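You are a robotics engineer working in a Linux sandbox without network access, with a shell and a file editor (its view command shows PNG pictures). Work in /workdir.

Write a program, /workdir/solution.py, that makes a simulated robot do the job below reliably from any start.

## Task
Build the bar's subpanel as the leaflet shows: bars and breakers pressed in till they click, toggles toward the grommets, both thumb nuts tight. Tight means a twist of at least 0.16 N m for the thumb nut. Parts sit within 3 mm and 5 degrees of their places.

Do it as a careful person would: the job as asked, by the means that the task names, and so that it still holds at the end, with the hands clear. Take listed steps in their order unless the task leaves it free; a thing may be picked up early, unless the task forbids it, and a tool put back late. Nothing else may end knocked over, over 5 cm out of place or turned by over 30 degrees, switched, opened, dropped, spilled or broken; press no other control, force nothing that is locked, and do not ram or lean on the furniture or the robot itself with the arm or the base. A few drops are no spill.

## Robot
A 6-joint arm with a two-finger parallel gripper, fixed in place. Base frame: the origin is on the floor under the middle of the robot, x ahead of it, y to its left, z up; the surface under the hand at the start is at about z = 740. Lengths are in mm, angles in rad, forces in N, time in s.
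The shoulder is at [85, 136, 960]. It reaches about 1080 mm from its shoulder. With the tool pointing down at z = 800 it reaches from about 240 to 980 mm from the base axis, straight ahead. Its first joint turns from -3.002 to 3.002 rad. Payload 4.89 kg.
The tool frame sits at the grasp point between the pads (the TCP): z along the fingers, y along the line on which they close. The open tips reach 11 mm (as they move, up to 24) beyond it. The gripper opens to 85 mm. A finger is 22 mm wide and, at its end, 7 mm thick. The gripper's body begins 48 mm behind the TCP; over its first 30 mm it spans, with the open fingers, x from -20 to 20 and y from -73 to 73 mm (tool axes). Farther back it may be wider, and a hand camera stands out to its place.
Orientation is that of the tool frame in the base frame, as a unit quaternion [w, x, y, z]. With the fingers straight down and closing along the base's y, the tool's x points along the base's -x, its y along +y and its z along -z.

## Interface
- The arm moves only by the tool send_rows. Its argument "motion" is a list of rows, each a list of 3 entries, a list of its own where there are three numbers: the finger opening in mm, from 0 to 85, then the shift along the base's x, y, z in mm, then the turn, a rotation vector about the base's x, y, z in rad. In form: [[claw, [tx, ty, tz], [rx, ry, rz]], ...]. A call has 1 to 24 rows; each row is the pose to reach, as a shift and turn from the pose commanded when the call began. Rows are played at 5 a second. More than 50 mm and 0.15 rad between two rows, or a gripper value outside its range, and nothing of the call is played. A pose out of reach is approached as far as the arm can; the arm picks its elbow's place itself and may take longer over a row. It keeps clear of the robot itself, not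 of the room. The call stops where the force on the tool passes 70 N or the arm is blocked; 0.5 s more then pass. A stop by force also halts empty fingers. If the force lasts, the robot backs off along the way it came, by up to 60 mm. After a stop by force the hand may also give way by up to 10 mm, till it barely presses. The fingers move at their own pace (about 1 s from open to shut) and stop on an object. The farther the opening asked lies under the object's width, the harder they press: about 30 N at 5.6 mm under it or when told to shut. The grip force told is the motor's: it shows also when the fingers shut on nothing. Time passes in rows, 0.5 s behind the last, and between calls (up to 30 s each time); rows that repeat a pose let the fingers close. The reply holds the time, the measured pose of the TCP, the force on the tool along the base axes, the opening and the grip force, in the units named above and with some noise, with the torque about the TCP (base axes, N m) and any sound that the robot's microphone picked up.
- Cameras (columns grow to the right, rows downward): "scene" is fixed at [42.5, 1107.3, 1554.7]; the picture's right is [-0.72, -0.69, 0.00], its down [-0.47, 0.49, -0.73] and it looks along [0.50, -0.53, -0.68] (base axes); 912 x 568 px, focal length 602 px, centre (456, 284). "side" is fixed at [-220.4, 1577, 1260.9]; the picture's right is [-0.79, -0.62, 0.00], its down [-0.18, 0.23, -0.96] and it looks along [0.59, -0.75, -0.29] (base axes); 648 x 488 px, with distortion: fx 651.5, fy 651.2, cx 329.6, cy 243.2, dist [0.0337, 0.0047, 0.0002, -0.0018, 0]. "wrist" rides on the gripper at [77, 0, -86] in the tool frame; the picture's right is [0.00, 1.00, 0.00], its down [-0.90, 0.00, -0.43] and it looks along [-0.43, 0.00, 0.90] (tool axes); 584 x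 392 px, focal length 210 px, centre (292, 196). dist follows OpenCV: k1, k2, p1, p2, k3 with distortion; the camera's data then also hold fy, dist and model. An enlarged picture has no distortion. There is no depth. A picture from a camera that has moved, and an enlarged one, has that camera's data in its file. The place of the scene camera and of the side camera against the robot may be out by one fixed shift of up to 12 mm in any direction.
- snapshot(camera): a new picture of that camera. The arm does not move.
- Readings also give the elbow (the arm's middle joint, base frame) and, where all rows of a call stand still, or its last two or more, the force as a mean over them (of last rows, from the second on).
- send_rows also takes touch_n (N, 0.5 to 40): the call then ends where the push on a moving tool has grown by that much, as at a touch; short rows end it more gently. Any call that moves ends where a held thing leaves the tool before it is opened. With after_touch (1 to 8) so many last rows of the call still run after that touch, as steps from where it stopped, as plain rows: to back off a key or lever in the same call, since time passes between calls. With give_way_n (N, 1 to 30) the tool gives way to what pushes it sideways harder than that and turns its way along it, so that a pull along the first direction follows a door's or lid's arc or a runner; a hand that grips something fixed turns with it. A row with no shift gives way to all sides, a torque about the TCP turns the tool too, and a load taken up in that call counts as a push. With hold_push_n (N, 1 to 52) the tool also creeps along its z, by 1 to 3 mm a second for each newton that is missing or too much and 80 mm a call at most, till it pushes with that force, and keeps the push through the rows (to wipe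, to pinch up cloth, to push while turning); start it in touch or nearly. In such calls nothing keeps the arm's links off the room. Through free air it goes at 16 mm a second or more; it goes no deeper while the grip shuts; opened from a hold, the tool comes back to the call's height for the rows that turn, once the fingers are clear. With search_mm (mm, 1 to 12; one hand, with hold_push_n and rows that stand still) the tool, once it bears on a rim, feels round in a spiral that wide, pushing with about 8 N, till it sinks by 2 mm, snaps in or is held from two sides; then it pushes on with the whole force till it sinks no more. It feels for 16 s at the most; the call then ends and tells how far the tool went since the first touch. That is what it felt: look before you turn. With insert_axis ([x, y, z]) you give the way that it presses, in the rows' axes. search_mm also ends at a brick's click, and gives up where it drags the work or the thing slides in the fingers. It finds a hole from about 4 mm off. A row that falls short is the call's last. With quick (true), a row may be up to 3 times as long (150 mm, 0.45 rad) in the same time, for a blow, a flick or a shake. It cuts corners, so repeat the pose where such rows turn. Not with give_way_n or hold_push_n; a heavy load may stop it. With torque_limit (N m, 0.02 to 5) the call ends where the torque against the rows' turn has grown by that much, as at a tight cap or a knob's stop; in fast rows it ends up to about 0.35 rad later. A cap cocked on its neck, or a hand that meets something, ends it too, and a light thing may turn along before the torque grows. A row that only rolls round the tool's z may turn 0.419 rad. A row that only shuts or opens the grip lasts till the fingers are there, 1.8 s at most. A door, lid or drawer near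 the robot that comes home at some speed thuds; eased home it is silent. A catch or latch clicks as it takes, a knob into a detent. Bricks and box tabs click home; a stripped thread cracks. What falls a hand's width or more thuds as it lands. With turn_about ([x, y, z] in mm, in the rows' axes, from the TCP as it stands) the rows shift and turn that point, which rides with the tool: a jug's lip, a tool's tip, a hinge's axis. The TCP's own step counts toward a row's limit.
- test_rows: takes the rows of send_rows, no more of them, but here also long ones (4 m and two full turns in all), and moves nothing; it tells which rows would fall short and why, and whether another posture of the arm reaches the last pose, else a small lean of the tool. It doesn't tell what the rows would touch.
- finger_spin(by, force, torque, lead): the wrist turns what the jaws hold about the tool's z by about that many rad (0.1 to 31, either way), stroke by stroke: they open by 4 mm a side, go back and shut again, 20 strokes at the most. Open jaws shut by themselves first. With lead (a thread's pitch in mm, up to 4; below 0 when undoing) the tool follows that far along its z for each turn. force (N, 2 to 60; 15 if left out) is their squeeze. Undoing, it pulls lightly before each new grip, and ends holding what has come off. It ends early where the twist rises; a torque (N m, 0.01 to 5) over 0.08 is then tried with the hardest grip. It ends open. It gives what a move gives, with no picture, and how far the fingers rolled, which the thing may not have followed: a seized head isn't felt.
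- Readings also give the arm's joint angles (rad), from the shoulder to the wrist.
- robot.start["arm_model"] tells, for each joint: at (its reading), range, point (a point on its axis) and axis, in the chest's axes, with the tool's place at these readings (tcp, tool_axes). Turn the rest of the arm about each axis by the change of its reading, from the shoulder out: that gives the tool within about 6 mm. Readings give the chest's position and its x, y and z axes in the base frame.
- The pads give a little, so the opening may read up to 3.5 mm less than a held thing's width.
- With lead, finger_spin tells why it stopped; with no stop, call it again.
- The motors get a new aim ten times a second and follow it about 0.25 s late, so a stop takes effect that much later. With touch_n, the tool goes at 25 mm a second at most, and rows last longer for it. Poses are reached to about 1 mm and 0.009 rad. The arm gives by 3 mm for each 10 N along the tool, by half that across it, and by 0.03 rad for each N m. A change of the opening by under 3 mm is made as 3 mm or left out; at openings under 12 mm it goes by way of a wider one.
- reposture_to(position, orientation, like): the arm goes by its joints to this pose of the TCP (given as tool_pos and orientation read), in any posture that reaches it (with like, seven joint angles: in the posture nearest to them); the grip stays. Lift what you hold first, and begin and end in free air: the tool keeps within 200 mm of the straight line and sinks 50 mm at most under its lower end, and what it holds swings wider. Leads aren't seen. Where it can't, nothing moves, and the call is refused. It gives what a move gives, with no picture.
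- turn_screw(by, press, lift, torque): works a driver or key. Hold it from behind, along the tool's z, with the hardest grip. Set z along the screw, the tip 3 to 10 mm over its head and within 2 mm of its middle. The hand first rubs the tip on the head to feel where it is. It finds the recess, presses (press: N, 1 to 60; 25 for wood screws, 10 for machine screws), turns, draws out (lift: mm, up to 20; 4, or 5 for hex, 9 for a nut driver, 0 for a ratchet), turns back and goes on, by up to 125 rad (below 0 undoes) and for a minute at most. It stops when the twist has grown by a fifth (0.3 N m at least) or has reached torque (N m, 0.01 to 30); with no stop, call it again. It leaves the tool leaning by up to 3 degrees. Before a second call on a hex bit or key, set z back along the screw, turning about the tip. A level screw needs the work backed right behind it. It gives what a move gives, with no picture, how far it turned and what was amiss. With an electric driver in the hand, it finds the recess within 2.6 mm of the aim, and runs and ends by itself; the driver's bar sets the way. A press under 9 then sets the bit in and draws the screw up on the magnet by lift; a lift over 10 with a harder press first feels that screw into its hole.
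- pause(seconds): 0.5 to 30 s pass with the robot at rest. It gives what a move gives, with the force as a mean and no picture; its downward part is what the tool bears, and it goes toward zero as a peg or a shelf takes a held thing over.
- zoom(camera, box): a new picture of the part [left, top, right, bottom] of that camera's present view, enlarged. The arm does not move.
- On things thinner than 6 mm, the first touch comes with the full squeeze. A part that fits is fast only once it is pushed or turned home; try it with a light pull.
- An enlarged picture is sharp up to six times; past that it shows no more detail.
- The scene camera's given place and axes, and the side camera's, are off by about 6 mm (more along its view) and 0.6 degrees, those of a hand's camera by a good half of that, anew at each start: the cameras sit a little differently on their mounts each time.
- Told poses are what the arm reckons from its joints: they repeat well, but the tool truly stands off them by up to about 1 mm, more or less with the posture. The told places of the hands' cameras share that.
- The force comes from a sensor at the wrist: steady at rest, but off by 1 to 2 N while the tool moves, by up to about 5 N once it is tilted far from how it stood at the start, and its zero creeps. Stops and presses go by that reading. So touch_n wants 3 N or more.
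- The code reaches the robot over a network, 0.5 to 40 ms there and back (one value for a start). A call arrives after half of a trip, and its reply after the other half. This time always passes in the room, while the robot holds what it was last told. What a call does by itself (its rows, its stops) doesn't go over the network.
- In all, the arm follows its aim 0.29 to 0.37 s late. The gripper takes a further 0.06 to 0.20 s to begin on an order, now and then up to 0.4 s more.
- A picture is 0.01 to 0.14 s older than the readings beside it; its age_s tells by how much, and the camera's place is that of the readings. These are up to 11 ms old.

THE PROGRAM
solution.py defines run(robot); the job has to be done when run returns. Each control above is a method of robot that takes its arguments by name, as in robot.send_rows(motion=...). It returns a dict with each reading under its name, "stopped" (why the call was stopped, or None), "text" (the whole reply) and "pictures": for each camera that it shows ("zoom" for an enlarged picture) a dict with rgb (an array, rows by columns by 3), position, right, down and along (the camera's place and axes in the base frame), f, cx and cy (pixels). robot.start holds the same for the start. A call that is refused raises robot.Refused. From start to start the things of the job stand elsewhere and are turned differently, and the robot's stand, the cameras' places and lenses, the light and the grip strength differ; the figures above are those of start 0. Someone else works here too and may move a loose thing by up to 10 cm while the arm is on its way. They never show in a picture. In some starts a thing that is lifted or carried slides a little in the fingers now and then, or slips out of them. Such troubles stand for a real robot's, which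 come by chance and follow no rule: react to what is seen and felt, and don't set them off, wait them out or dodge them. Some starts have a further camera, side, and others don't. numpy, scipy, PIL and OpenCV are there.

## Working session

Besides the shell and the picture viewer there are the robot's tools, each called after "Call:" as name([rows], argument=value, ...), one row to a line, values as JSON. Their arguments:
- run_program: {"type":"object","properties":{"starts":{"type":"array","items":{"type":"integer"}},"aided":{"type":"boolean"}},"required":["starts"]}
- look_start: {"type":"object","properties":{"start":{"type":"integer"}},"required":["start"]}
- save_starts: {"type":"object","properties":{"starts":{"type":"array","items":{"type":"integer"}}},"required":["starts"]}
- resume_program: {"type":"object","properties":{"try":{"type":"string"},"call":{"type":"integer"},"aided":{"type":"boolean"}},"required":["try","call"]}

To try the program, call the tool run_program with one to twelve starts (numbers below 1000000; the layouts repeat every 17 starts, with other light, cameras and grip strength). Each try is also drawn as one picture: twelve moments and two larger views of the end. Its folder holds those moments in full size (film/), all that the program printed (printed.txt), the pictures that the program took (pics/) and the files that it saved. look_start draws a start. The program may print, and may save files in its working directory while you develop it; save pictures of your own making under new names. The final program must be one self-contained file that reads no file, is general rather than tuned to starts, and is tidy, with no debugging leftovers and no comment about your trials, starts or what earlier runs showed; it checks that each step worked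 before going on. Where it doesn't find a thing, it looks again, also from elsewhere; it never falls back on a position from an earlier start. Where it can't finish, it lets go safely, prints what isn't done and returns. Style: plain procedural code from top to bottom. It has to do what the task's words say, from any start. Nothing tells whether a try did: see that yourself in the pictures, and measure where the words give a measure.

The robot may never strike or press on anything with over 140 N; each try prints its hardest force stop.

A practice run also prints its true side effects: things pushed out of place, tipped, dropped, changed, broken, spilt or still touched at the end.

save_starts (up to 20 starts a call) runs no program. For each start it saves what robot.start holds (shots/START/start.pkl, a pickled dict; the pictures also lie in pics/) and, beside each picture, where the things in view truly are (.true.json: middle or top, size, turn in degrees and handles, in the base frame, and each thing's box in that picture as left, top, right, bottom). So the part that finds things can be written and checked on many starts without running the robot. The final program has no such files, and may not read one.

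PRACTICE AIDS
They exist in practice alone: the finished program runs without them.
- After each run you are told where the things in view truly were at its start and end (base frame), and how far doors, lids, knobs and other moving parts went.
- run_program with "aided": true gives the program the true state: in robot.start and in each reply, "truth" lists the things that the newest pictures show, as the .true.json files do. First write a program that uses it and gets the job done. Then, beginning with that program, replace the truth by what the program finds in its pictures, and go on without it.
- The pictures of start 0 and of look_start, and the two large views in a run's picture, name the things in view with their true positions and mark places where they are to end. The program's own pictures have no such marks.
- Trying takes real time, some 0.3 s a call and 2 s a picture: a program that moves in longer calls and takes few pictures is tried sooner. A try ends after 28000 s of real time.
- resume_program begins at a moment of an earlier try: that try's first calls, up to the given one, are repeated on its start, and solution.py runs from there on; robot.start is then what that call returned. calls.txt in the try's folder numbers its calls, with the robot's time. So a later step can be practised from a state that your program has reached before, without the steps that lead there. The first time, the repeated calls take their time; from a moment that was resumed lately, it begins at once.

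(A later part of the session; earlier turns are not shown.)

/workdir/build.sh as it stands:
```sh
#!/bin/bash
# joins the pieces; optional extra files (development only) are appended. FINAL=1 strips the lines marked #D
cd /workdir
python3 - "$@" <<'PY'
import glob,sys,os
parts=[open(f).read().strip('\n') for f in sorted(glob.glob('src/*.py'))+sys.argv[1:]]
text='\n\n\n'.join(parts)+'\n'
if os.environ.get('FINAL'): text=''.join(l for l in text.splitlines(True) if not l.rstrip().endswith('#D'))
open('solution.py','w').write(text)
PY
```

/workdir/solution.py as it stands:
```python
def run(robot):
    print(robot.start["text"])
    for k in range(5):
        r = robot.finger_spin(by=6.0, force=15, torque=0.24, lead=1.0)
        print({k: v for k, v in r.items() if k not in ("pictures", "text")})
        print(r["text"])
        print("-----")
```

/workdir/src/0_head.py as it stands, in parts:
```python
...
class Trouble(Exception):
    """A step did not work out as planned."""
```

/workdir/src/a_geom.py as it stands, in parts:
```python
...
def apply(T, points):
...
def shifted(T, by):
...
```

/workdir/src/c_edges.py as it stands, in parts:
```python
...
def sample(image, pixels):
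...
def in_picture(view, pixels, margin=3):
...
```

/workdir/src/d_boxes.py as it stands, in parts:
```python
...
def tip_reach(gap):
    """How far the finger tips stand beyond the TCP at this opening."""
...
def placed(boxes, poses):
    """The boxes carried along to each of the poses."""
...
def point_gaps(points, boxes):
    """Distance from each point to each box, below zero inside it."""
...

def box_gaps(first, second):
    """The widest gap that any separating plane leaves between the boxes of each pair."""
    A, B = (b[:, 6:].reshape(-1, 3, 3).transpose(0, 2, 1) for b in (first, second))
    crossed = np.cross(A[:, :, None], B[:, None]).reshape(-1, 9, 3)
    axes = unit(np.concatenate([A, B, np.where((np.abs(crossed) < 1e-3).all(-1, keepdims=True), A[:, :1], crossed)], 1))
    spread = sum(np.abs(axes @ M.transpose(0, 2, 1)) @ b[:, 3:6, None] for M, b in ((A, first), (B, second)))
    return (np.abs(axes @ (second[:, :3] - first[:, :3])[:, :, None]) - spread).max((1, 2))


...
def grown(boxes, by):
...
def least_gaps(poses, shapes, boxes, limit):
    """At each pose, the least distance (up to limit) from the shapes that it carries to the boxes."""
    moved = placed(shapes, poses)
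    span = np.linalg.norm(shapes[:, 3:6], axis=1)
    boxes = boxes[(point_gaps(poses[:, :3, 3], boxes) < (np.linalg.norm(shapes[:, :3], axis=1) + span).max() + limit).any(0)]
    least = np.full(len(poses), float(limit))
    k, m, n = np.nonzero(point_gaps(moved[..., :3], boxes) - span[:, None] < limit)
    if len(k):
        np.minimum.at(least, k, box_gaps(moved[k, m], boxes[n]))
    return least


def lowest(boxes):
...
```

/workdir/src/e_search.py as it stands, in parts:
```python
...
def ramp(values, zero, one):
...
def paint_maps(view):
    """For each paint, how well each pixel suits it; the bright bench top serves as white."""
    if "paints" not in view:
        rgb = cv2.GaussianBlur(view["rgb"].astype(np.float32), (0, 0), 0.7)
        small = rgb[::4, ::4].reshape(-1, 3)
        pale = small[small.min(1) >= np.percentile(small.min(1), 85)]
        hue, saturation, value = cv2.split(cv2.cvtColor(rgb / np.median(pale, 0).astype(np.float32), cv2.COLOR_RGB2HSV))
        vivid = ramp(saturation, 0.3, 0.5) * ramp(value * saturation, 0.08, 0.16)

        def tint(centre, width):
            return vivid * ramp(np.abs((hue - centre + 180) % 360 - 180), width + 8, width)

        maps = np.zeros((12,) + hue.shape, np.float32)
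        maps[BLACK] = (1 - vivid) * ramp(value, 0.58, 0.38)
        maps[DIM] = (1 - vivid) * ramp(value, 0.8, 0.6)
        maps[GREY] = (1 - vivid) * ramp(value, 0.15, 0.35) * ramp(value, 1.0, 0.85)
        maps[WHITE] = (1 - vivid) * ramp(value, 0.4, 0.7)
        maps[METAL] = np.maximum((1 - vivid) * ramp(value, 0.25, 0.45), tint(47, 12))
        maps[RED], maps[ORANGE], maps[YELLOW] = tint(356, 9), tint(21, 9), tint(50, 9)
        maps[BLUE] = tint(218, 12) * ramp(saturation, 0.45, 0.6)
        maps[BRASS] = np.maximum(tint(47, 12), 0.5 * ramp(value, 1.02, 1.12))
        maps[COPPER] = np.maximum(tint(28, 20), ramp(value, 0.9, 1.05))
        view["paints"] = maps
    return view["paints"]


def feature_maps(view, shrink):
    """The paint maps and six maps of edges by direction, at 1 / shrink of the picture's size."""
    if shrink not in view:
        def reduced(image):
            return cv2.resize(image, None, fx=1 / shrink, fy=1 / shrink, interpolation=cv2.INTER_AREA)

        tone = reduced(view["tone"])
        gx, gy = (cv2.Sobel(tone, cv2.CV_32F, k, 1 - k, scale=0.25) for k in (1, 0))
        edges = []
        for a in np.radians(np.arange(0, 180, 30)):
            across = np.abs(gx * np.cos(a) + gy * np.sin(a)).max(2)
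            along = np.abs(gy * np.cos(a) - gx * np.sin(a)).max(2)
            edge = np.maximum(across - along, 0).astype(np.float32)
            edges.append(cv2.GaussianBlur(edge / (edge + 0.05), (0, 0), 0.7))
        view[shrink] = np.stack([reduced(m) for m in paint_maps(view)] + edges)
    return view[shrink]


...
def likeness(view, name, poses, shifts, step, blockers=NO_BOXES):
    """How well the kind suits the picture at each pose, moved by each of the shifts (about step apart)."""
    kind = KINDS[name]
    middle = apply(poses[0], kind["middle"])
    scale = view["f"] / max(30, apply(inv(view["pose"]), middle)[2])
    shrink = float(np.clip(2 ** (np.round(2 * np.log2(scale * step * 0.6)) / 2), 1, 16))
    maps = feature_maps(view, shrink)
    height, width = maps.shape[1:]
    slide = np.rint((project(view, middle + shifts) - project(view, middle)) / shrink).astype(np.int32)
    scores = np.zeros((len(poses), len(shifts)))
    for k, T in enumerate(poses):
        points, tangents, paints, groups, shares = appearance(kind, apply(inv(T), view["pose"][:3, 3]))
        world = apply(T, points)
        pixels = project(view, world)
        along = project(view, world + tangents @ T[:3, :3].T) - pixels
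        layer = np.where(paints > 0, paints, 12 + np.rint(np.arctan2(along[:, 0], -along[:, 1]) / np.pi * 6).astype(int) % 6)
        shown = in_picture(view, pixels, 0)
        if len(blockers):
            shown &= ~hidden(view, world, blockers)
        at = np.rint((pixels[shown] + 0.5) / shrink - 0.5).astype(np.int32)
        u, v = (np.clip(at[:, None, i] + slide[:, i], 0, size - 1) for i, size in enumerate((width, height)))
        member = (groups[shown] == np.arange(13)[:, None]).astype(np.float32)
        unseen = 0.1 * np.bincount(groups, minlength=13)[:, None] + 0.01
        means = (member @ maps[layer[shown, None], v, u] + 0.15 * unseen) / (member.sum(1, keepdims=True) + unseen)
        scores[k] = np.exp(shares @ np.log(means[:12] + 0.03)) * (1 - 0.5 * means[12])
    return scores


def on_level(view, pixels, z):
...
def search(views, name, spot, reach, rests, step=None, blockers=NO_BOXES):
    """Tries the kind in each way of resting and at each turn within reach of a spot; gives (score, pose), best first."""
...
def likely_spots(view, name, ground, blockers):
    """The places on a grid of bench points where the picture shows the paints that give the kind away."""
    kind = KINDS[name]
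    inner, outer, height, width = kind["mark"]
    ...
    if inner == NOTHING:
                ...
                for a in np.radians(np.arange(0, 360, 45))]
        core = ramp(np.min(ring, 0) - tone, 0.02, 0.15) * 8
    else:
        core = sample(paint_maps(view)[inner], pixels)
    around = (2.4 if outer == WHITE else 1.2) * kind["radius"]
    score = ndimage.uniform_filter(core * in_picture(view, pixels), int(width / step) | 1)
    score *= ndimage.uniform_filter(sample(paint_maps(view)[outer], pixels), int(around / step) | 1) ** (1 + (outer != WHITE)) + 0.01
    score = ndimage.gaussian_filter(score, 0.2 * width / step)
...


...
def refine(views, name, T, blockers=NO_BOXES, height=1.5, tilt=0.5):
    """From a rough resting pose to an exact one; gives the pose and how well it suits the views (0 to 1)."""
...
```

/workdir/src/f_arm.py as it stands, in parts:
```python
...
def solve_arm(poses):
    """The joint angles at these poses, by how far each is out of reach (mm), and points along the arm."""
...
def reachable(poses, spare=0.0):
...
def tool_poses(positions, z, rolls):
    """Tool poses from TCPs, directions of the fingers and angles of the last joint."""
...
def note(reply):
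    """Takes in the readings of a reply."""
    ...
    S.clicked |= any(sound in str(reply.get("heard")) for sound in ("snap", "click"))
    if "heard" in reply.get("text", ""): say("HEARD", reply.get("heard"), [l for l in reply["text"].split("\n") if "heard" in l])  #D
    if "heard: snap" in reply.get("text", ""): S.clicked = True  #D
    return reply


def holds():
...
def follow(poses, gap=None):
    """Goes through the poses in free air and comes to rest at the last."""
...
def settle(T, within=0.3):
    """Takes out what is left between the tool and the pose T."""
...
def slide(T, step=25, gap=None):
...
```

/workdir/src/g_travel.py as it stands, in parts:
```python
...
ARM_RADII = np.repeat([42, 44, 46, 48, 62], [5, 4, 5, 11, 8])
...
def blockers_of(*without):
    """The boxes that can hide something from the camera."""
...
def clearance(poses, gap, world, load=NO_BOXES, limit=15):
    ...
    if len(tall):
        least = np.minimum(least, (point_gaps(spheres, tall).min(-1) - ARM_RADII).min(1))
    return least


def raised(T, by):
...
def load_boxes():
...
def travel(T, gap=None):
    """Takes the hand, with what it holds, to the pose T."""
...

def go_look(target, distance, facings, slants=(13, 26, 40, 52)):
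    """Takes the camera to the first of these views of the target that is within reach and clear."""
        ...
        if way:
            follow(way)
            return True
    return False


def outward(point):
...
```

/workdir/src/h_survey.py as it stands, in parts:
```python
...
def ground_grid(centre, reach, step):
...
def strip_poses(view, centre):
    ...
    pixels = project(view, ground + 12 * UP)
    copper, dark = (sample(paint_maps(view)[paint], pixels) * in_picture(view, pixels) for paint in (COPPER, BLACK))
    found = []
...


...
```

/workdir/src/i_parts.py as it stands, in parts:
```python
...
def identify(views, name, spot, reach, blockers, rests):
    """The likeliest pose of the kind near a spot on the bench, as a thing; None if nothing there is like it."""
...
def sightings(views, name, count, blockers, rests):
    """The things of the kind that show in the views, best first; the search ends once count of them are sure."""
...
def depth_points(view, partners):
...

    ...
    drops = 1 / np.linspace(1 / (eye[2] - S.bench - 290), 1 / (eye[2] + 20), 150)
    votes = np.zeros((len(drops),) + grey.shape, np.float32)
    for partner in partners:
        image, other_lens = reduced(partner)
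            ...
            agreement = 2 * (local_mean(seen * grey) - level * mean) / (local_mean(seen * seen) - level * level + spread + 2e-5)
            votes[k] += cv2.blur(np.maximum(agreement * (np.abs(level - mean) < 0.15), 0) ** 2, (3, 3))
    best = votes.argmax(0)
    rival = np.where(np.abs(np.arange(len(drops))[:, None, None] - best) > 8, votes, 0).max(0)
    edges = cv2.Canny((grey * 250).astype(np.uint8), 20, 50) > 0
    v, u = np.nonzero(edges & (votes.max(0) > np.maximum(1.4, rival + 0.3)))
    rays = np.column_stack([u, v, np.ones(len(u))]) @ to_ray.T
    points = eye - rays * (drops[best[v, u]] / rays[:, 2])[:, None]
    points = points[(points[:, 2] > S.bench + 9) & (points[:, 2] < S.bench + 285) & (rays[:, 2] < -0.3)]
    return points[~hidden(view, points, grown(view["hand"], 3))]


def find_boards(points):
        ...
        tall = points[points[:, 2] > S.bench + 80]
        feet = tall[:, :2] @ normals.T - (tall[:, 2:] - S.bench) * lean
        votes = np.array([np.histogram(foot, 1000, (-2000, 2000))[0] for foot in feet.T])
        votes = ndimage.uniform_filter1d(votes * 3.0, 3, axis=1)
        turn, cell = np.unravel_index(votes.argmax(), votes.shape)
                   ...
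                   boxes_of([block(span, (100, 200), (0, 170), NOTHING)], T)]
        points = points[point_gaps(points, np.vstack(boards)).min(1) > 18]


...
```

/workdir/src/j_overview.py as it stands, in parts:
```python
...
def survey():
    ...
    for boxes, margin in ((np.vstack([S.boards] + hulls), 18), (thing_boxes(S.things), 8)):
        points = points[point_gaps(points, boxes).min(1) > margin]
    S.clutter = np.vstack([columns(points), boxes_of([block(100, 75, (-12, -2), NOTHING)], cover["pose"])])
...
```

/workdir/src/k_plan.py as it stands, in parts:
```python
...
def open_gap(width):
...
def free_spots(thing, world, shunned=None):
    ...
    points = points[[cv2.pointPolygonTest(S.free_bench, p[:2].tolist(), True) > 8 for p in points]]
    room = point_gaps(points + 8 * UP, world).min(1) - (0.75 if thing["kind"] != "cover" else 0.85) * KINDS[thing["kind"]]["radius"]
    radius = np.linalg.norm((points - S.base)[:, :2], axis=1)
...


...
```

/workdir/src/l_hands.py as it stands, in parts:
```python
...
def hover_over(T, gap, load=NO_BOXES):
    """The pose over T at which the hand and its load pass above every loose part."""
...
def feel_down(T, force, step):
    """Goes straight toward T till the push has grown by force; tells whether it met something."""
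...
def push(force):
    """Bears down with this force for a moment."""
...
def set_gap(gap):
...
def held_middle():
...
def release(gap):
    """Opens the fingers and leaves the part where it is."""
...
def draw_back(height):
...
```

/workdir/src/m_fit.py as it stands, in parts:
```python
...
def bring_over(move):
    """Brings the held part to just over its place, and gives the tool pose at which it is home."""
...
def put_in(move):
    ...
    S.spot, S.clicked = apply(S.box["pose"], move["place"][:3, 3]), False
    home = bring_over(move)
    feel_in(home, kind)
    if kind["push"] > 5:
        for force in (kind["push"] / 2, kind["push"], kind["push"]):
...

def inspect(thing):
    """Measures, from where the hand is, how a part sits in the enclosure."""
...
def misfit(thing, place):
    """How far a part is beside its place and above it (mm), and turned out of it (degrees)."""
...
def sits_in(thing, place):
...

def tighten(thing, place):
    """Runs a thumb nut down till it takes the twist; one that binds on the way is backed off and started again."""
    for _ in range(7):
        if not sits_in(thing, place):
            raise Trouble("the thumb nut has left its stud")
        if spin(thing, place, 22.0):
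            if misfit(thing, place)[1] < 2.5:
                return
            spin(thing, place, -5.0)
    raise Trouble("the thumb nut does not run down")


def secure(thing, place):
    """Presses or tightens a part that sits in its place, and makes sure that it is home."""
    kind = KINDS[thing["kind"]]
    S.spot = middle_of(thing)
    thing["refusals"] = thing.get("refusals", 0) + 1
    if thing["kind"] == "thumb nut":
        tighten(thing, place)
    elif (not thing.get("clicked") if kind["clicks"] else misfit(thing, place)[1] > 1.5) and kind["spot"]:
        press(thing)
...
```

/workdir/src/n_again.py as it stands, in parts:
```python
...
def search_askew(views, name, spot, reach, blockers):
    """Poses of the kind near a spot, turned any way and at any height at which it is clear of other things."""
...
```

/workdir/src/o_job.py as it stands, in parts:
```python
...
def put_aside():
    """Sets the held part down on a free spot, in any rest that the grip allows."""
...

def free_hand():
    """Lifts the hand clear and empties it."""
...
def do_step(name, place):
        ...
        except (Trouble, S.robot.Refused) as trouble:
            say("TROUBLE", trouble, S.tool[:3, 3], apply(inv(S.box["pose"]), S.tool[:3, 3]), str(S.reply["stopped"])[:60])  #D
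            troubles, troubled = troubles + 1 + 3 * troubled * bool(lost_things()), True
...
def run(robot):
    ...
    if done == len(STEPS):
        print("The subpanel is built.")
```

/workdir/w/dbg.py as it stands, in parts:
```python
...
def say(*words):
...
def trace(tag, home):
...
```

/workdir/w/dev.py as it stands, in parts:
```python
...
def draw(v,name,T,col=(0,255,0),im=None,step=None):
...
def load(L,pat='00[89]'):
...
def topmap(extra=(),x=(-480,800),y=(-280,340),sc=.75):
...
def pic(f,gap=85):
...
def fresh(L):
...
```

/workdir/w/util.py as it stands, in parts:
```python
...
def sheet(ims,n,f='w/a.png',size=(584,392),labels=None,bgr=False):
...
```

Call:
resume_program(try="013_start27", call=817)

```text
start 27: the program ran to its end; ended at 1801 s after 5 calls; force stops 0; side effects: none; picture: runs/014_start27/film.png
truly, at the start (base frame, mm): cable grommet middle [834.0, -558.0, 755.0], turned -52.0 degrees; cable grommet middle [608.0, -321.0, 755.0], turned -164.0 degrees; subpanel cover middle [952.0, -470.0, 762.0], turned -86.0 degrees; main breaker middle [523.0, -362.0, 765.0], turned -38.0 degrees; red breaker middle [535.0, -466.0, 774.0], turned -3.0 degrees; blue breaker middle [355.0, -455.0, 752.0], turned 25.0 degrees; yellow breaker middle [463.0, -555.0, 752.0], turned -109.0 degrees; blue breaker middle [400.0, -726.0, 752.0], turned -81.0 degrees; red breaker middle [328.0, -340.0, 752.0], turned 146.0 degrees; neutral bar middle [420.0, -389.0, 746.0], turned -84.0 degrees; ground bar middle [635.0, -403.0, 746.0], turned -42.0 degrees; thumb nut middle [783.0, -308.0, 751.0], turned -73.0 degrees; thumb nut middle [751.0, -394.0, 751.0], turned 176.0 degrees; black plug middle [217.0, -370.0, 746.0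], turned 180.0 degrees; yellow plug middle [137.0, -405.0, 746.0], turned 180.0 degrees
truly, at the end (base frame, mm): cable grommet middle [625.0, -437.0, 781.0], turned -180.0 degrees; cable grommet middle [725.0, -437.0, 781.0], turned 0.0 degrees; subpanel cover middle [674.0, -515.0, 806.0], turned 0.0 degrees; main breaker middle [738.0, -515.0, 786.0], turned 180.0 degrees; red breaker middle [700.0, -515.0, 786.0], turned -180.0 degrees; blue breaker middle [675.0, -515.0, 786.0], turned -180.0 degrees; yellow breaker middle [649.0, -515.0, 786.0], turned 180.0 degrees; blue breaker middle [624.0, -515.0, 786.0], turned 180.0 degrees; red breaker middle [599.0, -515.0, 786.0], turned -180.0 degrees; neutral bar middle [725.0, -575.0, 783.0], turned 180.0 degrees; ground bar middle [625.0, -575.0, 783.0], turned 180.0 degrees; thumb nut middle [777.0, -515.0, 816.0], turned 9.0 degrees; thumb nut middle [573.0, -515.0, 815.0], turned 103.0 degrees; subpanel leaflet middle [700.0, -741.0, 873.0], turned -177.0 degrees; green plug middle [227.0, -602.0, 746.0], turned 180.0 degrees; cover rest middle [952.0, -470.0, 746.0], turned -176.0 degrees
-1.3, 0.1, -1.9]
mean force: [-1.27, -0.06, -1.97]
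moment: [-0.04, -0.19, 0.0]
finger_gap: 34.8
finger_force: 0.0
joint angles: [-0.976, 0.707, 0.0, 1.382, 2.08, 1.566, 0.77]
elbow: [221.0, -224.2, 1282.9]
chest position: [-0.2, -0.1, 959.9]
chest axes: [[1.0, 0.0, 0.0], [0.0, 1.0, 0.0], [0.0, 0.0, 1.0]]
fingers rolled: 0.017
strokes: 2
stopped: the twist at the wrist rose to the torque asked for
-----
{'stopped': 'the twist at the wrist rose to the torque asked for', 't': 1789.0, 'tool_pos': [573.1, -515.6, 846.8], 'orientation': [-0.003, 0.77, 0.638, 0.003], 'ft_force': [-0.6, -1.1, -2.5], 'mean force': [-0.68, -0.98, -2.63], 'moment': [0.14, -0.09, 0.0], 'finger_gap': 34.8, 'finger_force': 0.0, 'joint angles': [-0.976, 0.705, 0.0, 1.384, 2.082, 1.566, 0.782], 'elbow': [219.9, -223.8, 1283.9], 'chest position': [-0.2, -0.1, 959.9], 'chest axes': [[1.0, 0.0, 0.0], [0.0, 1.0, 0.0], [0.0, 0.0, 1.0]], 'fingers rolled': 0.0, 'strokes': 2}
t: 1789.0
tool_pos: [573.1, -515.6, 846.8]
orientation: [-0.003, 0.77, 0.638, 0.003]
ft_force: [-0.6, -1.1, -2.5]
mean force: [-0.68, -0.98, -2.63]
moment: [0.14, -0.09, 0.0]
finger_gap: 34.8
finger_force: 0.0
joint angles: [-0.976, 0.705, 0.0, 1.384, 2.082, 1.566, 0.782]
elbow: [219.9, -223.8, 1283.9]
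chest position: [-0.2, -0.1, 959.9]
chest axes: [[1.0, 0.0, 0.0], [0.0, 1.0, 0.0], [0.0, 0.0, 1.0]]
fingers rolled: 0.0
strokes: 2
stopped: the twist at the wrist rose to the torque asked for
-----
{'stopped': 'the twist at the wrist rose to the torque asked for', 't': 1800.8, 'tool_pos': [573.1, -515.5, 846.9], 'orientation': [-0.003, 0.772, 0.635, 0.003], 'ft_force': [-0.5, -0.3, -2.7], 'mean force': [-0.57, -0.41, -2.64], 'moment': [0.04, -0.08, 0.0], 'finger_gap': 34.8, 'finger_force': 0.1, 'joint angles': [-0.976, 0.705, 0.0, 1.384, 2.084, 1.566, 0.791], 'elbow': [219.9, -223.8, 1283.9], 'chest position': [-0.2, -0.1, 959.9], 'chest axes': [[1.0, 0.0, 0.0], [0.0, 1.0, 0.0], [0.0, 0.0, 1.0]], 'fingers rolled': 0.0, 'strokes': 2}
t: 1800.8
tool_pos: [573.1, -515.5, 846.9]
orientation: [-0.003, 0.772, 0.635, 0.003]
ft_force: [-0.5, -0.3, -2.7]
mean force: [-0.57, -0.41, -2.64]
moment: [0.04, -0.08, 0.0]
finger_gap: 34.8
finger_force: 0.1
joint angles: [-0.976, 0.705, 0.0, 1.384, 2.084, 1.566, 0.791]
elbow: [219.9, -223.8, 1283.9]
chest position: [-0.2, -0.1, 959.9]
chest axes: [[1.0, 0.0, 0.0], [0.0, 1.0, 0.0], [0.0, 0.0, 1.0]]
fingers rolled: 0.0
strokes: 2
stopped: the twist at the wrist rose to the torque asked for
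-----
```

```bash
cd /workdir && grep -E "^(fingers rolled|strokes|stopped|t:|tool_pos|heard)" runs/014_start27/printed.txt | tr '\n' ';' | sed 's/;t:/\nt:/g'; head -20 runs/014_start27/printed.txt | cut -c1-300
```

```text
t: 1718.6;tool_pos: [572.5, -515.2, 846.7];fingers rolled: 18.151;strokes: 7
t: 1753.8;tool_pos: [573.2, -515.7, 846.6];fingers rolled: 4.992;strokes: 4;stopped: the twist at the wrist rose to the torque asked for
t: 1765.5;tool_pos: [573.2, -515.7, 846.7];fingers rolled: 0.017;strokes: 2;stopped: the twist at the wrist rose to the torque asked for
t: 1777.1;tool_pos: [573.1, -515.7, 846.7];fingers rolled: 0.017;strokes: 2;stopped: the twist at the wrist rose to the torque asked for
t: 1789.0;tool_pos: [573.1, -515.6, 846.8];fingers rolled: 0.0;strokes: 2;stopped: the twist at the wrist rose to the torque asked for
t: 1800.8;tool_pos: [573.1, -515.5, 846.9];fingers rolled: 0.0;strokes: 2;stopped: the twist at the wrist rose to the torque asked for;t: 1718.6
tool_pos: [572.5, -515.2, 846.7]
orientation: [-0.006, 0.977, -0.213, -0.005]
ft_force: [-1.4, -0.7, -2.5]
mean force: [-1.45, -0.6, -2.51]
moment: [0.1, -0.21, 0.0]
finger_gap: 34.3
finger_force: 0.0
joint angles: [-0.974, 0.709, 0.0, 1.375, 2.066, 1.569, 2.597]
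elbow: [221.0, -225.0, 1283.1]
chest position: [-0.2, -0.1, 959.9]
chest axes: [[1.0, 0.0, 0.0], [0.0, 1.0, 0.0], [0.0, 0.0, 1.0]]
fingers rolled: 18.151
strokes: 7
{'stopped': 'the twist at the wrist rose to the torque asked for', 't': 1753.8, 'tool_pos': [573.2, -515.7, 846.6], 'orientation': [-0.005, 0.743, 0.669, 0.002], 'ft_force': [-1.9, -0.4, -2.5], 'mean force': [-1.59, -0.49, -2.64], 'moment': [0.04, -0.27, 0.0], 'finger_gap': 34.8, 'finger_force': 0.1
t: 1753.8
tool_pos: [573.2, -515.7, 846.6]
orientation: [-0.005, 0.743, 0.669, 0.002]
ft_force: [-1.9, -0.4, -2.5]
mean force: [-1.59, -0.49, -2.64]
```

```bash
cd /workdir
cat w/t8.py w/t10.py; for t in "w/t10.py" ; do echo; done
```

```text
from dev import *
S.chance=np.random.default_rng(0);S.variety=0
for f in sys.argv[1:]:
    d=load2(f);print(f)
    if len(S.clutter)>1:
        c=S.clutter[:-1];q=apply(inv(S.box['pose']),c[:,:3]);S.clutter=np.vstack([c[(q[:,0]>380)&(abs(q[:,1]+20)<50)],S.clutter[-1:]])
    for t in S.things:
        if t['kind']=='thumb nut':
            T=t['pose'];l=unit(np.cross(UP,T[:3,2]));t['pose']=frame(np.column_stack([l,np.cross(T[:3,2],l),T[:3,2]]),T[:3,3])
    for name,place in STEPS:
        out=[];t0=time.time()
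        for k in range(6):
            cand=[t for t in S.things if t['kind']==name and not t['placed']][:1 if name=='bar' else 2]
            try: m=plan(cand,place)
            except Trouble as e: out.append(str(e));cand[0].update(placed=True,pose=S.box['pose']@frame(None,place));break
            t=m['thing'];A=t['pose']@m['grasp'];P=S.box['pose']@m['place'] if 'place' in m else m['down'];B=P@m['grasp']
            lean=lambda T:np.degrees(np.arccos(-T[2,2]))*np.sign(T[2,0]+1e-3)
            w=obstacles(t)
            out.append(f"[{'!'*S.cramped}{t['kind'][:3]} w{m['width']:.0f} {lean(A):.0f}>{lean(B):.0f} r{room_for(A[None],np.array([open_gap(m['width'])]),w)[0]:.0f},{room_for(B[None],np.array([m['width']+6]),w)[0]:.0f}"+(f" @{apply(inv(S.box['pose']),P[:3,3])[:2].round()}]" if 'down' in m else ']'))
            t['pose']=P
            if 'place' in m: t['placed']=True;break
        print('  ',' '.join(out),f'{time.time()-t0:.0f}s',flush=True)
from dev import *
import dev
fresh(7)
fs=sorted(glob.glob('runs/011*/pics/*_zoom.png'));num=lambda f:int(f[-12:-9])
cal=[pic(f) for f in fs if num(f) in(8,11,17,20)]
for v in cal: print(v['f'],v['told'][:3,3])
tr=truth(7);e=[t for t in tr if 'enclos' in t['name'] or 'box' in t['name']];print(e)
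v=pic(fs[0]);T=strip_poses(v,on_level(v,v['centre'],740))[0]
close=pic(fs[1]);r=[refine([close],'enclosure',P,height=5) for _,P in search([close],'enclosure',T[:3,3],40,KINDS['enclosure']['usual'],4)];print([(q,P[:2,3],heading(P[:3,0])) for P,q in r]);T=max(r,key=lambda f:f[1])[0]
T=calibrate(cal,T);print(T,S.camera_error)
S.box=dict(kind='enclosure',pose=T,placed=True);S.things=[S.box];S.bench=T[2,3]
V=[pic(f) for f in fs if 22<=num(f)<=98];G=[V[k:k+4] for k in range(0,len(V),4)]
pts=np.zeros((0,3))
for g in G:
    nearest = sorted((h[1] for h in G), key=lambda v: np.linalg.norm(v["pose"][:3, 3] - g[1]["pose"][:3, 3]))
    pts=np.vstack([pts,depth_points(g[1],g[2:]+nearest[1:4])])
S.boards=find_boards(pts);views=[v for g in G for v in g[:2]]
pickle.dump((views,S.box,S.boards,pts,S.camera_error),open('w/r11.pkl','wb'))
for name,kind in KINDS.items():
    missing = sum(step[0] == name for step in STEPS)
    if missing:
        found=sightings(views,name,missing,blockers_of(),kind['usual'])
        print(name,[(round(t['quality'],2),middle_of(t).round().tolist()) for t in found])
        S.things+=[t for t in found[:missing] if t['quality']>LIKELY]
print([(t['name'],t['centre']) for t in tr])
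```

```bash
cd /workdir && export OMP_NUM_THREADS=1 && (PYTHONPATH=w /usr/bin/time -f "t10 %M kB %e s" python3 w/t10.py 2>&1 | tail -12 | cut -c1-200 & PYTHONPATH=w /usr/bin/time -f "t8 %M kB %e s" python3 w/t8.py runs/010_start21/survey.pkl 2>&1 | tail -16 | cut -c1-200; wait)
```

```text
bash: line 99: /usr/bin/time: No such file or directory
bash: line 99: /usr/bin/time: No such file or directory
```

```bash
cd /workdir && cat >> w/dev.py <<'E'
import resource,atexit
def rss(): return resource.getrusage(resource.RUSAGE_SELF).ru_maxrss//1024
atexit.register(lambda:print('peak MB',rss(),'cpu',round(time.process_time())))
E
export OMP_NUM_THREADS=1 && (python3 w/t10.py 2>&1 | tail -12 | cut -c1-200 & python3 w/t8.py runs/010_start21/survey.pkl 2>&1 | tail -16 | cut -c1-200; wait)
```

```text
 [  0.    -0.     1.   740.2 ]
 [  0.     0.     0.     1.  ]] [-0.06  0.45  1.12 -0.    0.   -0.  ]
red breaker [(np.float64(0.81), [320.0, 315.0, 753.0]), (np.float64(0.66), [624.0, 480.0, 775.0])]
blue breaker [(np.float64(0.84), [376.0, 202.0, 753.0]), (np.float64(0.8), [313.0, 616.0, 752.0])]
yellow breaker [(np.float64(0.72), [534.0, 408.0, 776.0])]
grommet [(np.float64(0.6), [334.0, 407.0, 754.0])]
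cover [(np.float64(0.59), [390.0, 863.0, 762.0])]
main breaker [(np.float64(0.83), [503.0, 274.0, 765.0])]
thumb nut [(np.float64(0.59), [408.0, 362.0, 750.0]), (np.float64(0.54), [610.0, 332.0, 751.0]), (np.float64(0.38), [372.0, 499.0, 752.0])]
bar [(np.float64(0.63), [366.0, 506.0, 748.0]), (np.float64(0.61), [408.0, 632.0, 746.0])]
[('cable grommet', [425.0, 423.0, 755.0]), ('cable grommet', [336.0, 408.0, 755.0]), ('subpanel cover', [392.0, 864.0, 762.0]), ('main breaker', [504.0, 275.0, 765.0]), ('red breaker', [625.0, 482.0, 
peak MB 889 cpu 26
runs/010_start21/survey.pkl
   [bar w54 -45>45 r9,9 @[ 255. -119.]] [bar w54 0>0 r15,4] 1s
   [bar w54 -38>53 r12,13 @[ -25. -178.]] [bar w54 0>0 r15,4] 1s
   [mai w72 -0>0 r12,15 @[154.  59.]] [mai w72 45>-45 r13,12 @[ -25. -178.]] [mai w43 0>0 r15,15] 4s
   [red w72 45>-45 r15,15 @[229.   9.]] [red w43 0>0 r15,7] 1s
   [blu w72 45>-45 r14,15 @[ 297. -195.]] [blu w43 0>0 r15,7] 2s
   [yel w72 -38>52 r10,15 @[ 297. -195.]] [yel w43 0>0 r15,7] 2s
   [blu w43 45>-45 r15,15 @[ 297. -178.]] [blu w43 0>0 r15,7] 2s
   [red w72 -37>52 r15,15 @[ 323. -136.]] [red w43 0>0 r15,7] 1s
   [gro w16 0>0 r15,9] 0s
   [gro w16 -0>0 r15,9] 0s
   [cov w7 0>0 r8,7] 1s
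   [thu w18 -39>-38 r11,15 @[ 233. -126.]] [thu w24 45>-38 r15,15 @[ 331. -110.]] [thu w24 0>0 r15,13] 8s
   [!thu w33 11>11 r2,15 @[253. -44.]] [thu w24 -45>38 r14,15 @[ 331. -110.]] [thu w24 0>0 r15,13] 6s
peak MB 782 cpu 29
```

```bash
cd /workdir && python3 - <<'E'
import re
def sub(f,a,b,n=1):
    s=open(f).read(); assert s.count(a)>=1,(f,a); 
    if n==1: assert s.count(a)==1,(f,a,s.count(a))
    open(f,'w').write(s.replace(a,b))
e='src/e_search.py'
sub(e,'"""For each paint, how well each pixel suits it; the bright bench top serves as white."""','"""For each paint, how well each pixel suits it (0 to 255); the bright bench top serves as white."""')
sub(e,'''        view["paints"] = maps
    return view["paints"]
''','''        view["paints"] = (255 * maps).astype(np.uint8)
    return view["paints"]


def painted(view, paint, pixels):
    return sample(paint_maps(view)[paint], pixels) * in_picture(view, pixels) / np.float32(255)
''')
sub(e,'edges.append(cv2.GaussianBlur(edge / (edge + 0.05), (0, 0), 0.7))','edges.append(cv2.GaussianBlur(255 * edge / (edge + 0.05), (0, 0), 0.7).astype(np.uint8))')
sub(e,'means = (member @ maps[layer[shown, None], v, u] + 0.15 * unseen)','means = (member @ maps[layer[shown, None], v, u] / 255 + 0.15 * unseen)')
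sub(e,'''        core = ramp(np.min(ring, 0) - tone, 0.02, 0.15) * 8
    else:
        core = sample(paint_maps(view)[inner], pixels)''','''        core = ramp(np.min(ring, 0) - tone, 0.02, 0.15) * 8 * in_picture(view, pixels)
    else:
        core = painted(view, inner, pixels)''')
sub(e,'ndimage.uniform_filter(core * in_picture(view, pixels), int','ndimage.uniform_filter(core, int')
sub(e,'ndimage.uniform_filter(sample(paint_maps(view)[outer], pixels), int','ndimage.uniform_filter(painted(view, outer, pixels), int')
sub('src/h_survey.py','copper, dark = (sample(paint_maps(view)[paint], pixels) * in_picture(view, pixels) for paint in (COPPER, BLACK))','copper, dark = painted(view, COPPER, pixels), painted(view, BLACK, pixels)')
i='src/i_parts.py'
sub(i,'''    best = votes.argmax(0)
    rival = np.where(np.abs(np.arange(len(drops))[:, None, None] - best) > 8, votes, 0).max(0)
    edges = cv2.Canny((grey * 250).astype(np.uint8), 20, 50) > 0
    v, u = np.nonzero(edges & (votes.max(0) > np.maximum(1.4, rival + 0.3)))
    rays = np.column_stack([u, v, np.ones(len(u))]) @ to_ray.T
    points = eye - rays * (drops[best[v, u]] / rays[:, 2])[:, None]
    points = points[(points[:, 2] > S.bench + 9) & (points[:, 2] < S.bench + 285) & (rays[:, 2] < -0.3)]
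''','''    best = votes.argmax(0)
    rival = np.where(np.abs(np.arange(len(drops))[:, None] - best) > 8, votes, 0).max(0)
    rays = np.column_stack([u, v, np.ones(len(u))]) @ to_ray.T
    points = eye - rays * (drops[best] / rays[:, 2])[:, None]
    points = points[(votes.max(0) > np.maximum(1.4, rival + 0.3)) & (rays[:, 2] < -0.3)]
    points = points[(points[:, 2] > S.bench + 9) & (points[:, 2] < S.bench + 285)]
''')
sub(i,'''    votes = np.zeros((len(drops),) + grey.shape, np.float32)
''','''    v, u = np.nonzero(cv2.Canny((grey * 250).astype(np.uint8), 20, 50))
    votes = np.zeros((len(drops), len(u)), np.float32)
''')
sub(i,'** 2, (3, 3))','** 2, (3, 3))[v, u]')
sub(i,'''        feet = tall[:, :2] @ normals.T - (tall[:, 2:] - S.bench) * lean
        votes = np.array([np.histogram(foot, 1000, (-2000, 2000))[0] for foot in feet.T])
''','''        feet = (tall[:, :2] @ normal - (tall[:, 2] - S.bench) * lean for normal in normals)
        votes = np.array([np.histogram(foot, 1000, (-2000, 2000))[0] for foot in feet])
''')
sub(i,'points = points[point_gaps(points, np.vstack(boards)).min(1) > 18]','points = points[room_around(points, np.vstack(boards)) > 18]')
d='src/d_boxes.py'
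sub(d,'''def box_gaps(first, second):''','''def room_around(points, boxes):
    """Distance from each point to the nearest box."""
    return np.concatenate([point_gaps(some, boxes).min(1) for some in np.array_split(points, 1 + len(points) // 1000)])


def box_gaps(first, second):''')
sub(d,'''    moved = placed(shapes, poses)
    span =''','''    if len(poses) > 60:
        return np.concatenate([least_gaps(some, shapes, boxes, limit) for some in np.array_split(poses, 1 + len(poses) // 60)])
    moved = placed(shapes, poses)
    span =''')
sub('src/j_overview.py','points = points[point_gaps(points, boxes).min(1) > margin]','points = points[room_around(points, boxes) > margin]')
sub('src/k_plan.py','room = point_gaps(points + 8 * UP, world).min(1) -','room = room_around(points + 8 * UP, world) -')
sub('src/g_travel.py','least = np.minimum(least, (point_gaps(spheres, tall).min(-1) - ARM_RADII).min(1))','least = np.minimum(least, (room_around(spheres.reshape(-1, 3), tall).reshape(len(poses), -1) - ARM_RADII).min(1))')
E
export OMP_NUM_THREADS=1 && (python3 w/t10.py 2>&1 | tail -12 | cut -c1-200 & python3 w/t8.py runs/010_start21/survey.pkl 2>&1 | tail -16 | cut -c1-200; wait)
```

```text
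 [  0.    -0.     1.   740.2 ]
 [  0.     0.     0.     1.  ]] [-0.06  0.45  1.12 -0.    0.   -0.  ]
red breaker [(np.float64(0.8), [320.0, 315.0, 753.0]), (np.float64(0.66), [624.0, 480.0, 775.0])]
blue breaker [(np.float64(0.84), [376.0, 202.0, 753.0]), (np.float64(0.8), [313.0, 616.0, 752.0])]
yellow breaker [(np.float64(0.73), [534.0, 408.0, 776.0])]
grommet [(np.float64(0.6), [334.0, 407.0, 754.0])]
cover [(np.float64(0.58), [390.0, 863.0, 762.0])]
main breaker [(np.float64(0.79), [503.0, 273.0, 765.0])]
thumb nut [(np.float64(0.58), [408.0, 362.0, 750.0]), (np.float64(0.54), [610.0, 332.0, 751.0]), (np.float64(0.33), [373.0, 499.0, 751.0])]
bar [(np.float64(0.63), [366.0, 506.0, 748.0]), (np.float64(0.61), [408.0, 632.0, 746.0])]
[('cable grommet', [425.0, 423.0, 755.0]), ('cable grommet', [336.0, 408.0, 755.0]), ('subpanel cover', [392.0, 864.0, 762.0]), ('main breaker', [504.0, 275.0, 765.0]), ('red breaker', [625.0, 482.0, 
peak MB 439 cpu 26
runs/010_start21/survey.pkl
   [bar w54 -45>45 r9,9 @[ 255. -119.]] [bar w54 0>0 r15,4] 1s
   [bar w54 -38>53 r12,13 @[ -25. -178.]] [bar w54 0>0 r15,4] 1s
   [mai w72 -0>0 r12,15 @[154.  59.]] [mai w72 45>-45 r13,12 @[ -25. -178.]] [mai w43 0>0 r15,15] 3s
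   [red w72 45>-45 r15,15 @[229.   9.]] [red w43 0>0 r15,7] 1s
   [blu w72 45>-45 r14,15 @[ 297. -195.]] [blu w43 0>0 r15,7] 2s
   [yel w72 -38>52 r10,15 @[ 297. -195.]] [yel w43 0>0 r15,7] 2s
   [blu w43 45>-45 r15,15 @[ 297. -178.]] [blu w43 0>0 r15,7] 2s
   [red w72 -37>52 r15,15 @[ 323. -136.]] [red w43 0>0 r15,7] 2s
   [gro w16 0>0 r15,9] 0s
   [gro w16 -0>0 r15,9] 0s
   [cov w7 0>0 r8,7] 1s
   [thu w18 -39>-38 r11,15 @[ 233. -126.]] [thu w24 45>-38 r15,15 @[ 331. -110.]] [thu w24 0>0 r15,13] 8s
   [!thu w33 11>11 r2,15 @[253. -44.]] [thu w24 -45>38 r14,15 @[ 331. -110.]] [thu w24 0>0 r15,13] 6s
peak MB 249 cpu 28
```

```bash
cd /workdir && cat > w/ed.py <<'E'
def sub(f,a,b):
    f='/workdir/src/'+[g for g in __import__('os').listdir('/workdir/src') if g.startswith(f+'_')][0]
    s=open(f).read(); assert s.count(a)==1,(f,a,s.count(a))
    open(f,'w').write(s.replace(a,b))
def swap(f,name,new):
    import re
    f='/workdir/src/'+[g for g in __import__('os').listdir('/workdir/src') if g.startswith(f+'_')][0]
    s=open(f).read(); m=re.search(r'^def '+name+r'\(.*?(?=\n\n\n|\n*\Z)',s,re.S|re.M); assert m,(f,name)
    out=s[:m.start()]+new.strip('\n')+s[m.end():]
    open(f,'w').write(out.replace('\n\n\n\n\n\n','\n\n\n').rstrip('\n')+'\n')
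E
python3 - <<'E'
import sys; sys.path.insert(0,'w')
from ed import *
sub('f','''    if "heard" in reply.get("text", ""): say("HEARD", reply.get("heard"), [l for l in reply["text"].split("\\n") if "heard" in l])  #D
    if "heard: snap" in reply.get("text", ""): S.clicked = True  #D
''','''    if "heard" in reply.get("text", ""): say("HEARD", reply.get("heard"))  #D
''')
swap('m','feel_in','''
def feel_in(move, home):
    """Lowers the held part till it has found its way in, and gives the tool pose at which it is home.

    One that stops too high has slid in the fingers or landed on a rim; from a rim it is lifted and tried a little to the side.
    """
    kind = KINDS[S.held["kind"]]

    def high():
        return ((S.tool - home) @ S.held["in hand"])[2, 3] > kind["seat"]

    for radius, angle in FEELING:
        target = shifted(home, radius * rot("z", angle)[0])
        if radius:
            rise = S.tool[2, 3] - home[2, 3] + 2.5
            follow([raised(S.tool, 2.5), shifted(target, rise * UP)])
        feel_down(shifted(target, -1.5 * UP), 4, 1)
        trace("feel", home)  #D
        if high():
            home = aim(move)
        if high() and kind["push"] > 5:
            push(9)
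            push(1.5)
            trace("nudge", home)  #D
        if not high():
            return home
    raise Trouble("the " + S.held["kind"] + " does not go in")
''')
sub('m','''    home = bring_over(move)
    feel_in(home, kind)
''','''    home = feel_in(move, bring_over(move))
''')
swap('m','spin','''
def straddle(thing, place):
    """Sets the open fingers round a thumb nut's head, as upright as the arm's reach allows."""
    head = apply(S.box["pose"], [*place[:2], place[2] + max(0, misfit(thing, place)[1]) + 22])
    roll = np.array(np.clip(solve_arm(S.tool)[0][5], -2, 2))
    for lean in np.arange(0, 12, 0.5):
        z = rot("z", outward(head)) @ rot("y", -lean) @ -UP
        target = tool_poses(head + 5.5 * UP + z * (3.5 - 0.3 * lean - tip_reach(24)), z, roll)
        if reachable(np.array([target, shifted(target, -8 * UP)]), 1).all():
            break
    travel(raised(target, 30), 38)
    if feel_down(target, 5, 4):
        raise Trouble("the fingers met something beside the thumb nut")
    settle(target, 0.4)
    say("straddle lean", lean); S.target = target  #D


def spin(by):
    """Turns what is between the fingers; tells whether it took the full twist."""
    reply = note(S.robot.finger_spin(by=by, force=15, torque=TWIST, lead=np.sign(by)))
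    S.gap = reply["finger_gap"]
    say("spin", by, S.tool[:3, 3] - S.target[:3, 3], "rolled", reply.get("fingers rolled"), reply.get("strokes"), "F", S.force, "M", reply["moment"], "gap", S.gap, reply["stopped"])  #D
    return "rose to the torque" in str(reply["stopped"])
''')
swap('m','tighten','''
def tighten(thing, place):
    """Runs a thumb nut down till it takes the twist twice running; one that binds on the way is backed off and started again."""
    bound = False
    for _ in range(4):
        if not sits_in(thing, place):
            raise Trouble("the thumb nut has left its stud")
        straddle(thing, place)
        start = S.tool
        if bound:
            spin(-5.0)
        bound = any(spin(15.0) for _ in range(4)) and spin(1.5)
        thing["pose"] = shifted(thing["pose"], min(0, S.tool[2, 3] - start[2, 3]) * UP)
        set_gap(38)
        draw_back(40)
        inspect(thing)
        if bound and misfit(thing, place)[1] < 2.5:
            return
    raise Trouble("the thumb nut does not run down")
''')
sub('g','''        if way:
            follow(way)
            return True
''','''        if way and arrives(way):
            return True
''')
sub('g','''def go_look(''','''def arrives(way):
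    """Follows a way, and tells whether the arm got to its end; near its own stand it may decline."""
    try:
        follow(way)
    except Trouble as trouble:  #D
        say("NOT ARRIVED", trouble, way[-1][:3, 3], S.tool[:3, 3], solve_arm(way[-1])[0], S.reply["joint angles"], S.reply["text"][-200:].replace("\\n", "|")); return False  #D
    except Trouble:
        return False
    return True


def go_look(''')
swap('o','free_hand','''
def after_slip():
    """A part that slipped is lost, unless the fingers have caught it again in some other way."""
    thing, S.spot = S.held, held_middle()
    gap = note(S.robot.pause(seconds=1))["finger_gap"]
    say("after slip", gap, S.reply["finger_force"], S.force)  #D
    if gap > 2.5:
        thing.update(width=gap, mishaps=3)
        if lowest(placed(load_boxes(), S.tool)).min() > S.bench + 30:
            return
        release(open_gap(gap))
    thing["pose"], S.held = None, None


def free_hand():
    """Lifts the hand clear and empties it."""
    if S.held is not None and not holds():
        after_slip()
    slide(hover_over(S.tool, S.reply["finger_gap"], load_boxes()), 12)
    if S.held is not None:
        spot = S.spot
        put_aside()
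        S.spot = spot
''')
sub('o','''str(S.reply["stopped"])[:60])  #D''','''"gap", S.reply["finger_gap"], str(S.reply["stopped"])[:48])  #D''')
sub('o','''        print("The subpanel is built.")''','''        print("The subpanel is built.")
    say("END", done, "MB", __import__("resource").getrusage(0).ru_maxrss // 1024, "cpu", time.process_time())  #D''')
E
./build.sh w/dbg.py && python3 w/undef.py; tail -3 runs/013_start22/calls.txt; ls runs/013_start22/pics/*.png | tail -45 | xargs -n1 basename | tr '\n' ' '; awk '$2>734 && /zoom/' runs/013_start22/calls.txt | tr '\n' ';'
```

```text
undefined set() unused set()
522 1033.4 s send_rows
523 1034.8 s send_rows
524 1035.8 s send_rows
421_zoom.png 430_zoom.png 440_zoom.png 443_zoom.png 454_zoom.png 457_zoom.png 468_zoom.png 474_zoom.png 476_zoom.png 481_zoom.png 483_zoom.png 488_zoom.png 491_zoom.png 493_zoom.png 496_zoom.png 499_zoom.png 501_zoom.png 503_zoom.png 505_zoom.png 507_zoom.png 509_zoom.png 511_zoom.png 513_zoom.png 515_zoom.png 519_zoom.png 523_zoom.png 525_zoom.png 529_zoom.png 531_zoom.png 535_zoom.png 539_zoom.png 541_zoom.png 544_zoom.png 546_zoom.png 548_zoom.png 550_zoom.png 552_zoom.png 554_zoom.png 556_zoom.png 558_zoom.png 561_zoom.png 563_zoom.png 567_zoom.png 570_zoom.png 572_zoom.png 428 738.7 s zoom;430 743.6 s zoom;435 758.8 s zoom;437 763.6 s zoom;441 776.5 s zoom;444 799.2 s zoom;446 802.8 s zoom;449 809.7 s zoom;451 827.0 s zoom;453 830.8 s zoom;455 835.0 s zoom;457 837.3 s zoom;459 840.4 s zoom;461 844.4 s zoom;463 847.7 s zoom;465 850.6 s zoom;467 855.4 s zoom;471 868.3 s zoom;474 889.4 s zoom;476 893.7 s zoom;480 900.4 s zoom;482 905.2 s zoom;486 918.2 s zoom;489 939.8 s zoom;491 943.5 s zoom;494 950.4 s zoom;496 965.6 s zoom;498 969.1 s zoom;500 973.0 s zoom;502 975.3 s zoom;504 978.4 s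 zoom;506 982.2 s zoom;508 985.6 s zoom;510 988.6 s zoom;512 993.5 s zoom;516 1006.4 s zoom;519 1027.2 s zoom;521 1031.5 s zoom;
```

```bash
cd /workdir && cat > w/t11.py <<'E'
from dev import *
fresh(22)
d=pickle.load(open('runs/013_start22/state.pkl','rb'))
S.things=d['things'];S.box=S.things[0];S.bench=S.box['pose'][2,3];S.boards=d['boards'];S.clutter=d['clutter'];S.free_bench=d['hull'];S.camera_error=d['err']
V=[pic(f'runs/013_start22/pics/{k}_zoom.png',0) for k in (474,476,481,483,488)]
S.things=[S.box]
ims=[v['rgb'] for v in V]
k=KINDS['red breaker'];B=blockers_of()
for v in V[2:]:
    centre = on_level(v, np.array(v["rgb"].shape[1::-1]) / 2, S.bench)
    print([(round(s,3),p.round()) for s,p in sorted(likely_spots(v,'red breaker',ground_grid(centre,300,2),grown(B,2)),key=lambda s:-s[0])[:4]])
t=identify(V[2:],'red breaker',np.array([315,-647,740.]),36,B,k['usual']+k['unusual']);print(t)
print(sightings(V[2:],'red breaker',1,B,k['usual']+k['unusual']))
R=[refine(V[2:],'red breaker',T,B,6,10) for T in search_askew(V[2:],'red breaker',np.array([315,-647,740.]),60,B)]
print([(round(q,2),apply(T,k['middle']).round()) for T,q in R]);T=max(R,key=lambda r:r[1])[0];print(T)
for i in (2,4): ims[i]=draw(V[i],'red breaker',T)
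sheet(ims+[topmap()],3)
E
OMP_NUM_THREADS=1 python3 w/t11.py
```

```text
[(np.float32(0.189), array([ 326., -637.,  740.])), (np.float32(0.034), array([ 646., -535.,  740.]))]
[(np.float32(0.117), array([ 644., -539.,  740.]))]
[(np.float32(0.206), array([ 328., -640.,  740.]))]
{'kind': 'red breaker', 'pose': array([[   0.  ,   -0.65,    0.76,  290.41],
       [   0.  ,    0.76,    0.65, -668.55],
       [  -1.  ,    0.  ,    0.  ,  751.48],
       [   0.  ,    0.  ,    0.  ,    1.  ]]), 'quality': np.float64(0.8111258170059107), 'placed': False}
[]
[(np.float64(0.69), array([ 316., -646.,  751.])), (np.float64(0.69), array([ 316., -646.,  751.])), (np.float64(0.58), array([ 316., -646.,  751.])), (np.float64(0.35), array([ 293., -667.,  738.])), (np.float64(0.7), array([ 316., -646.,  751.])), (np.float64(0.58), array([ 316., -646.,  751.])), (np.float64(0.54), array([ 317., -646.,  752.])), (np.float64(0.57), array([ 316., -647.,  751.])), (np.float64(0.38), array([ 297., -662.,  751.])), (np.float64(0.69), array([ 316., -646.,  751.]))]
[[  -0.     -0.65    0.76  289.95]
 [   0.01    0.76    0.65 -668.55]
 [  -1.      0.01    0.01  750.9 ]
 [   0.      0.      0.      1.  ]]
peak MB 159 cpu 9
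```

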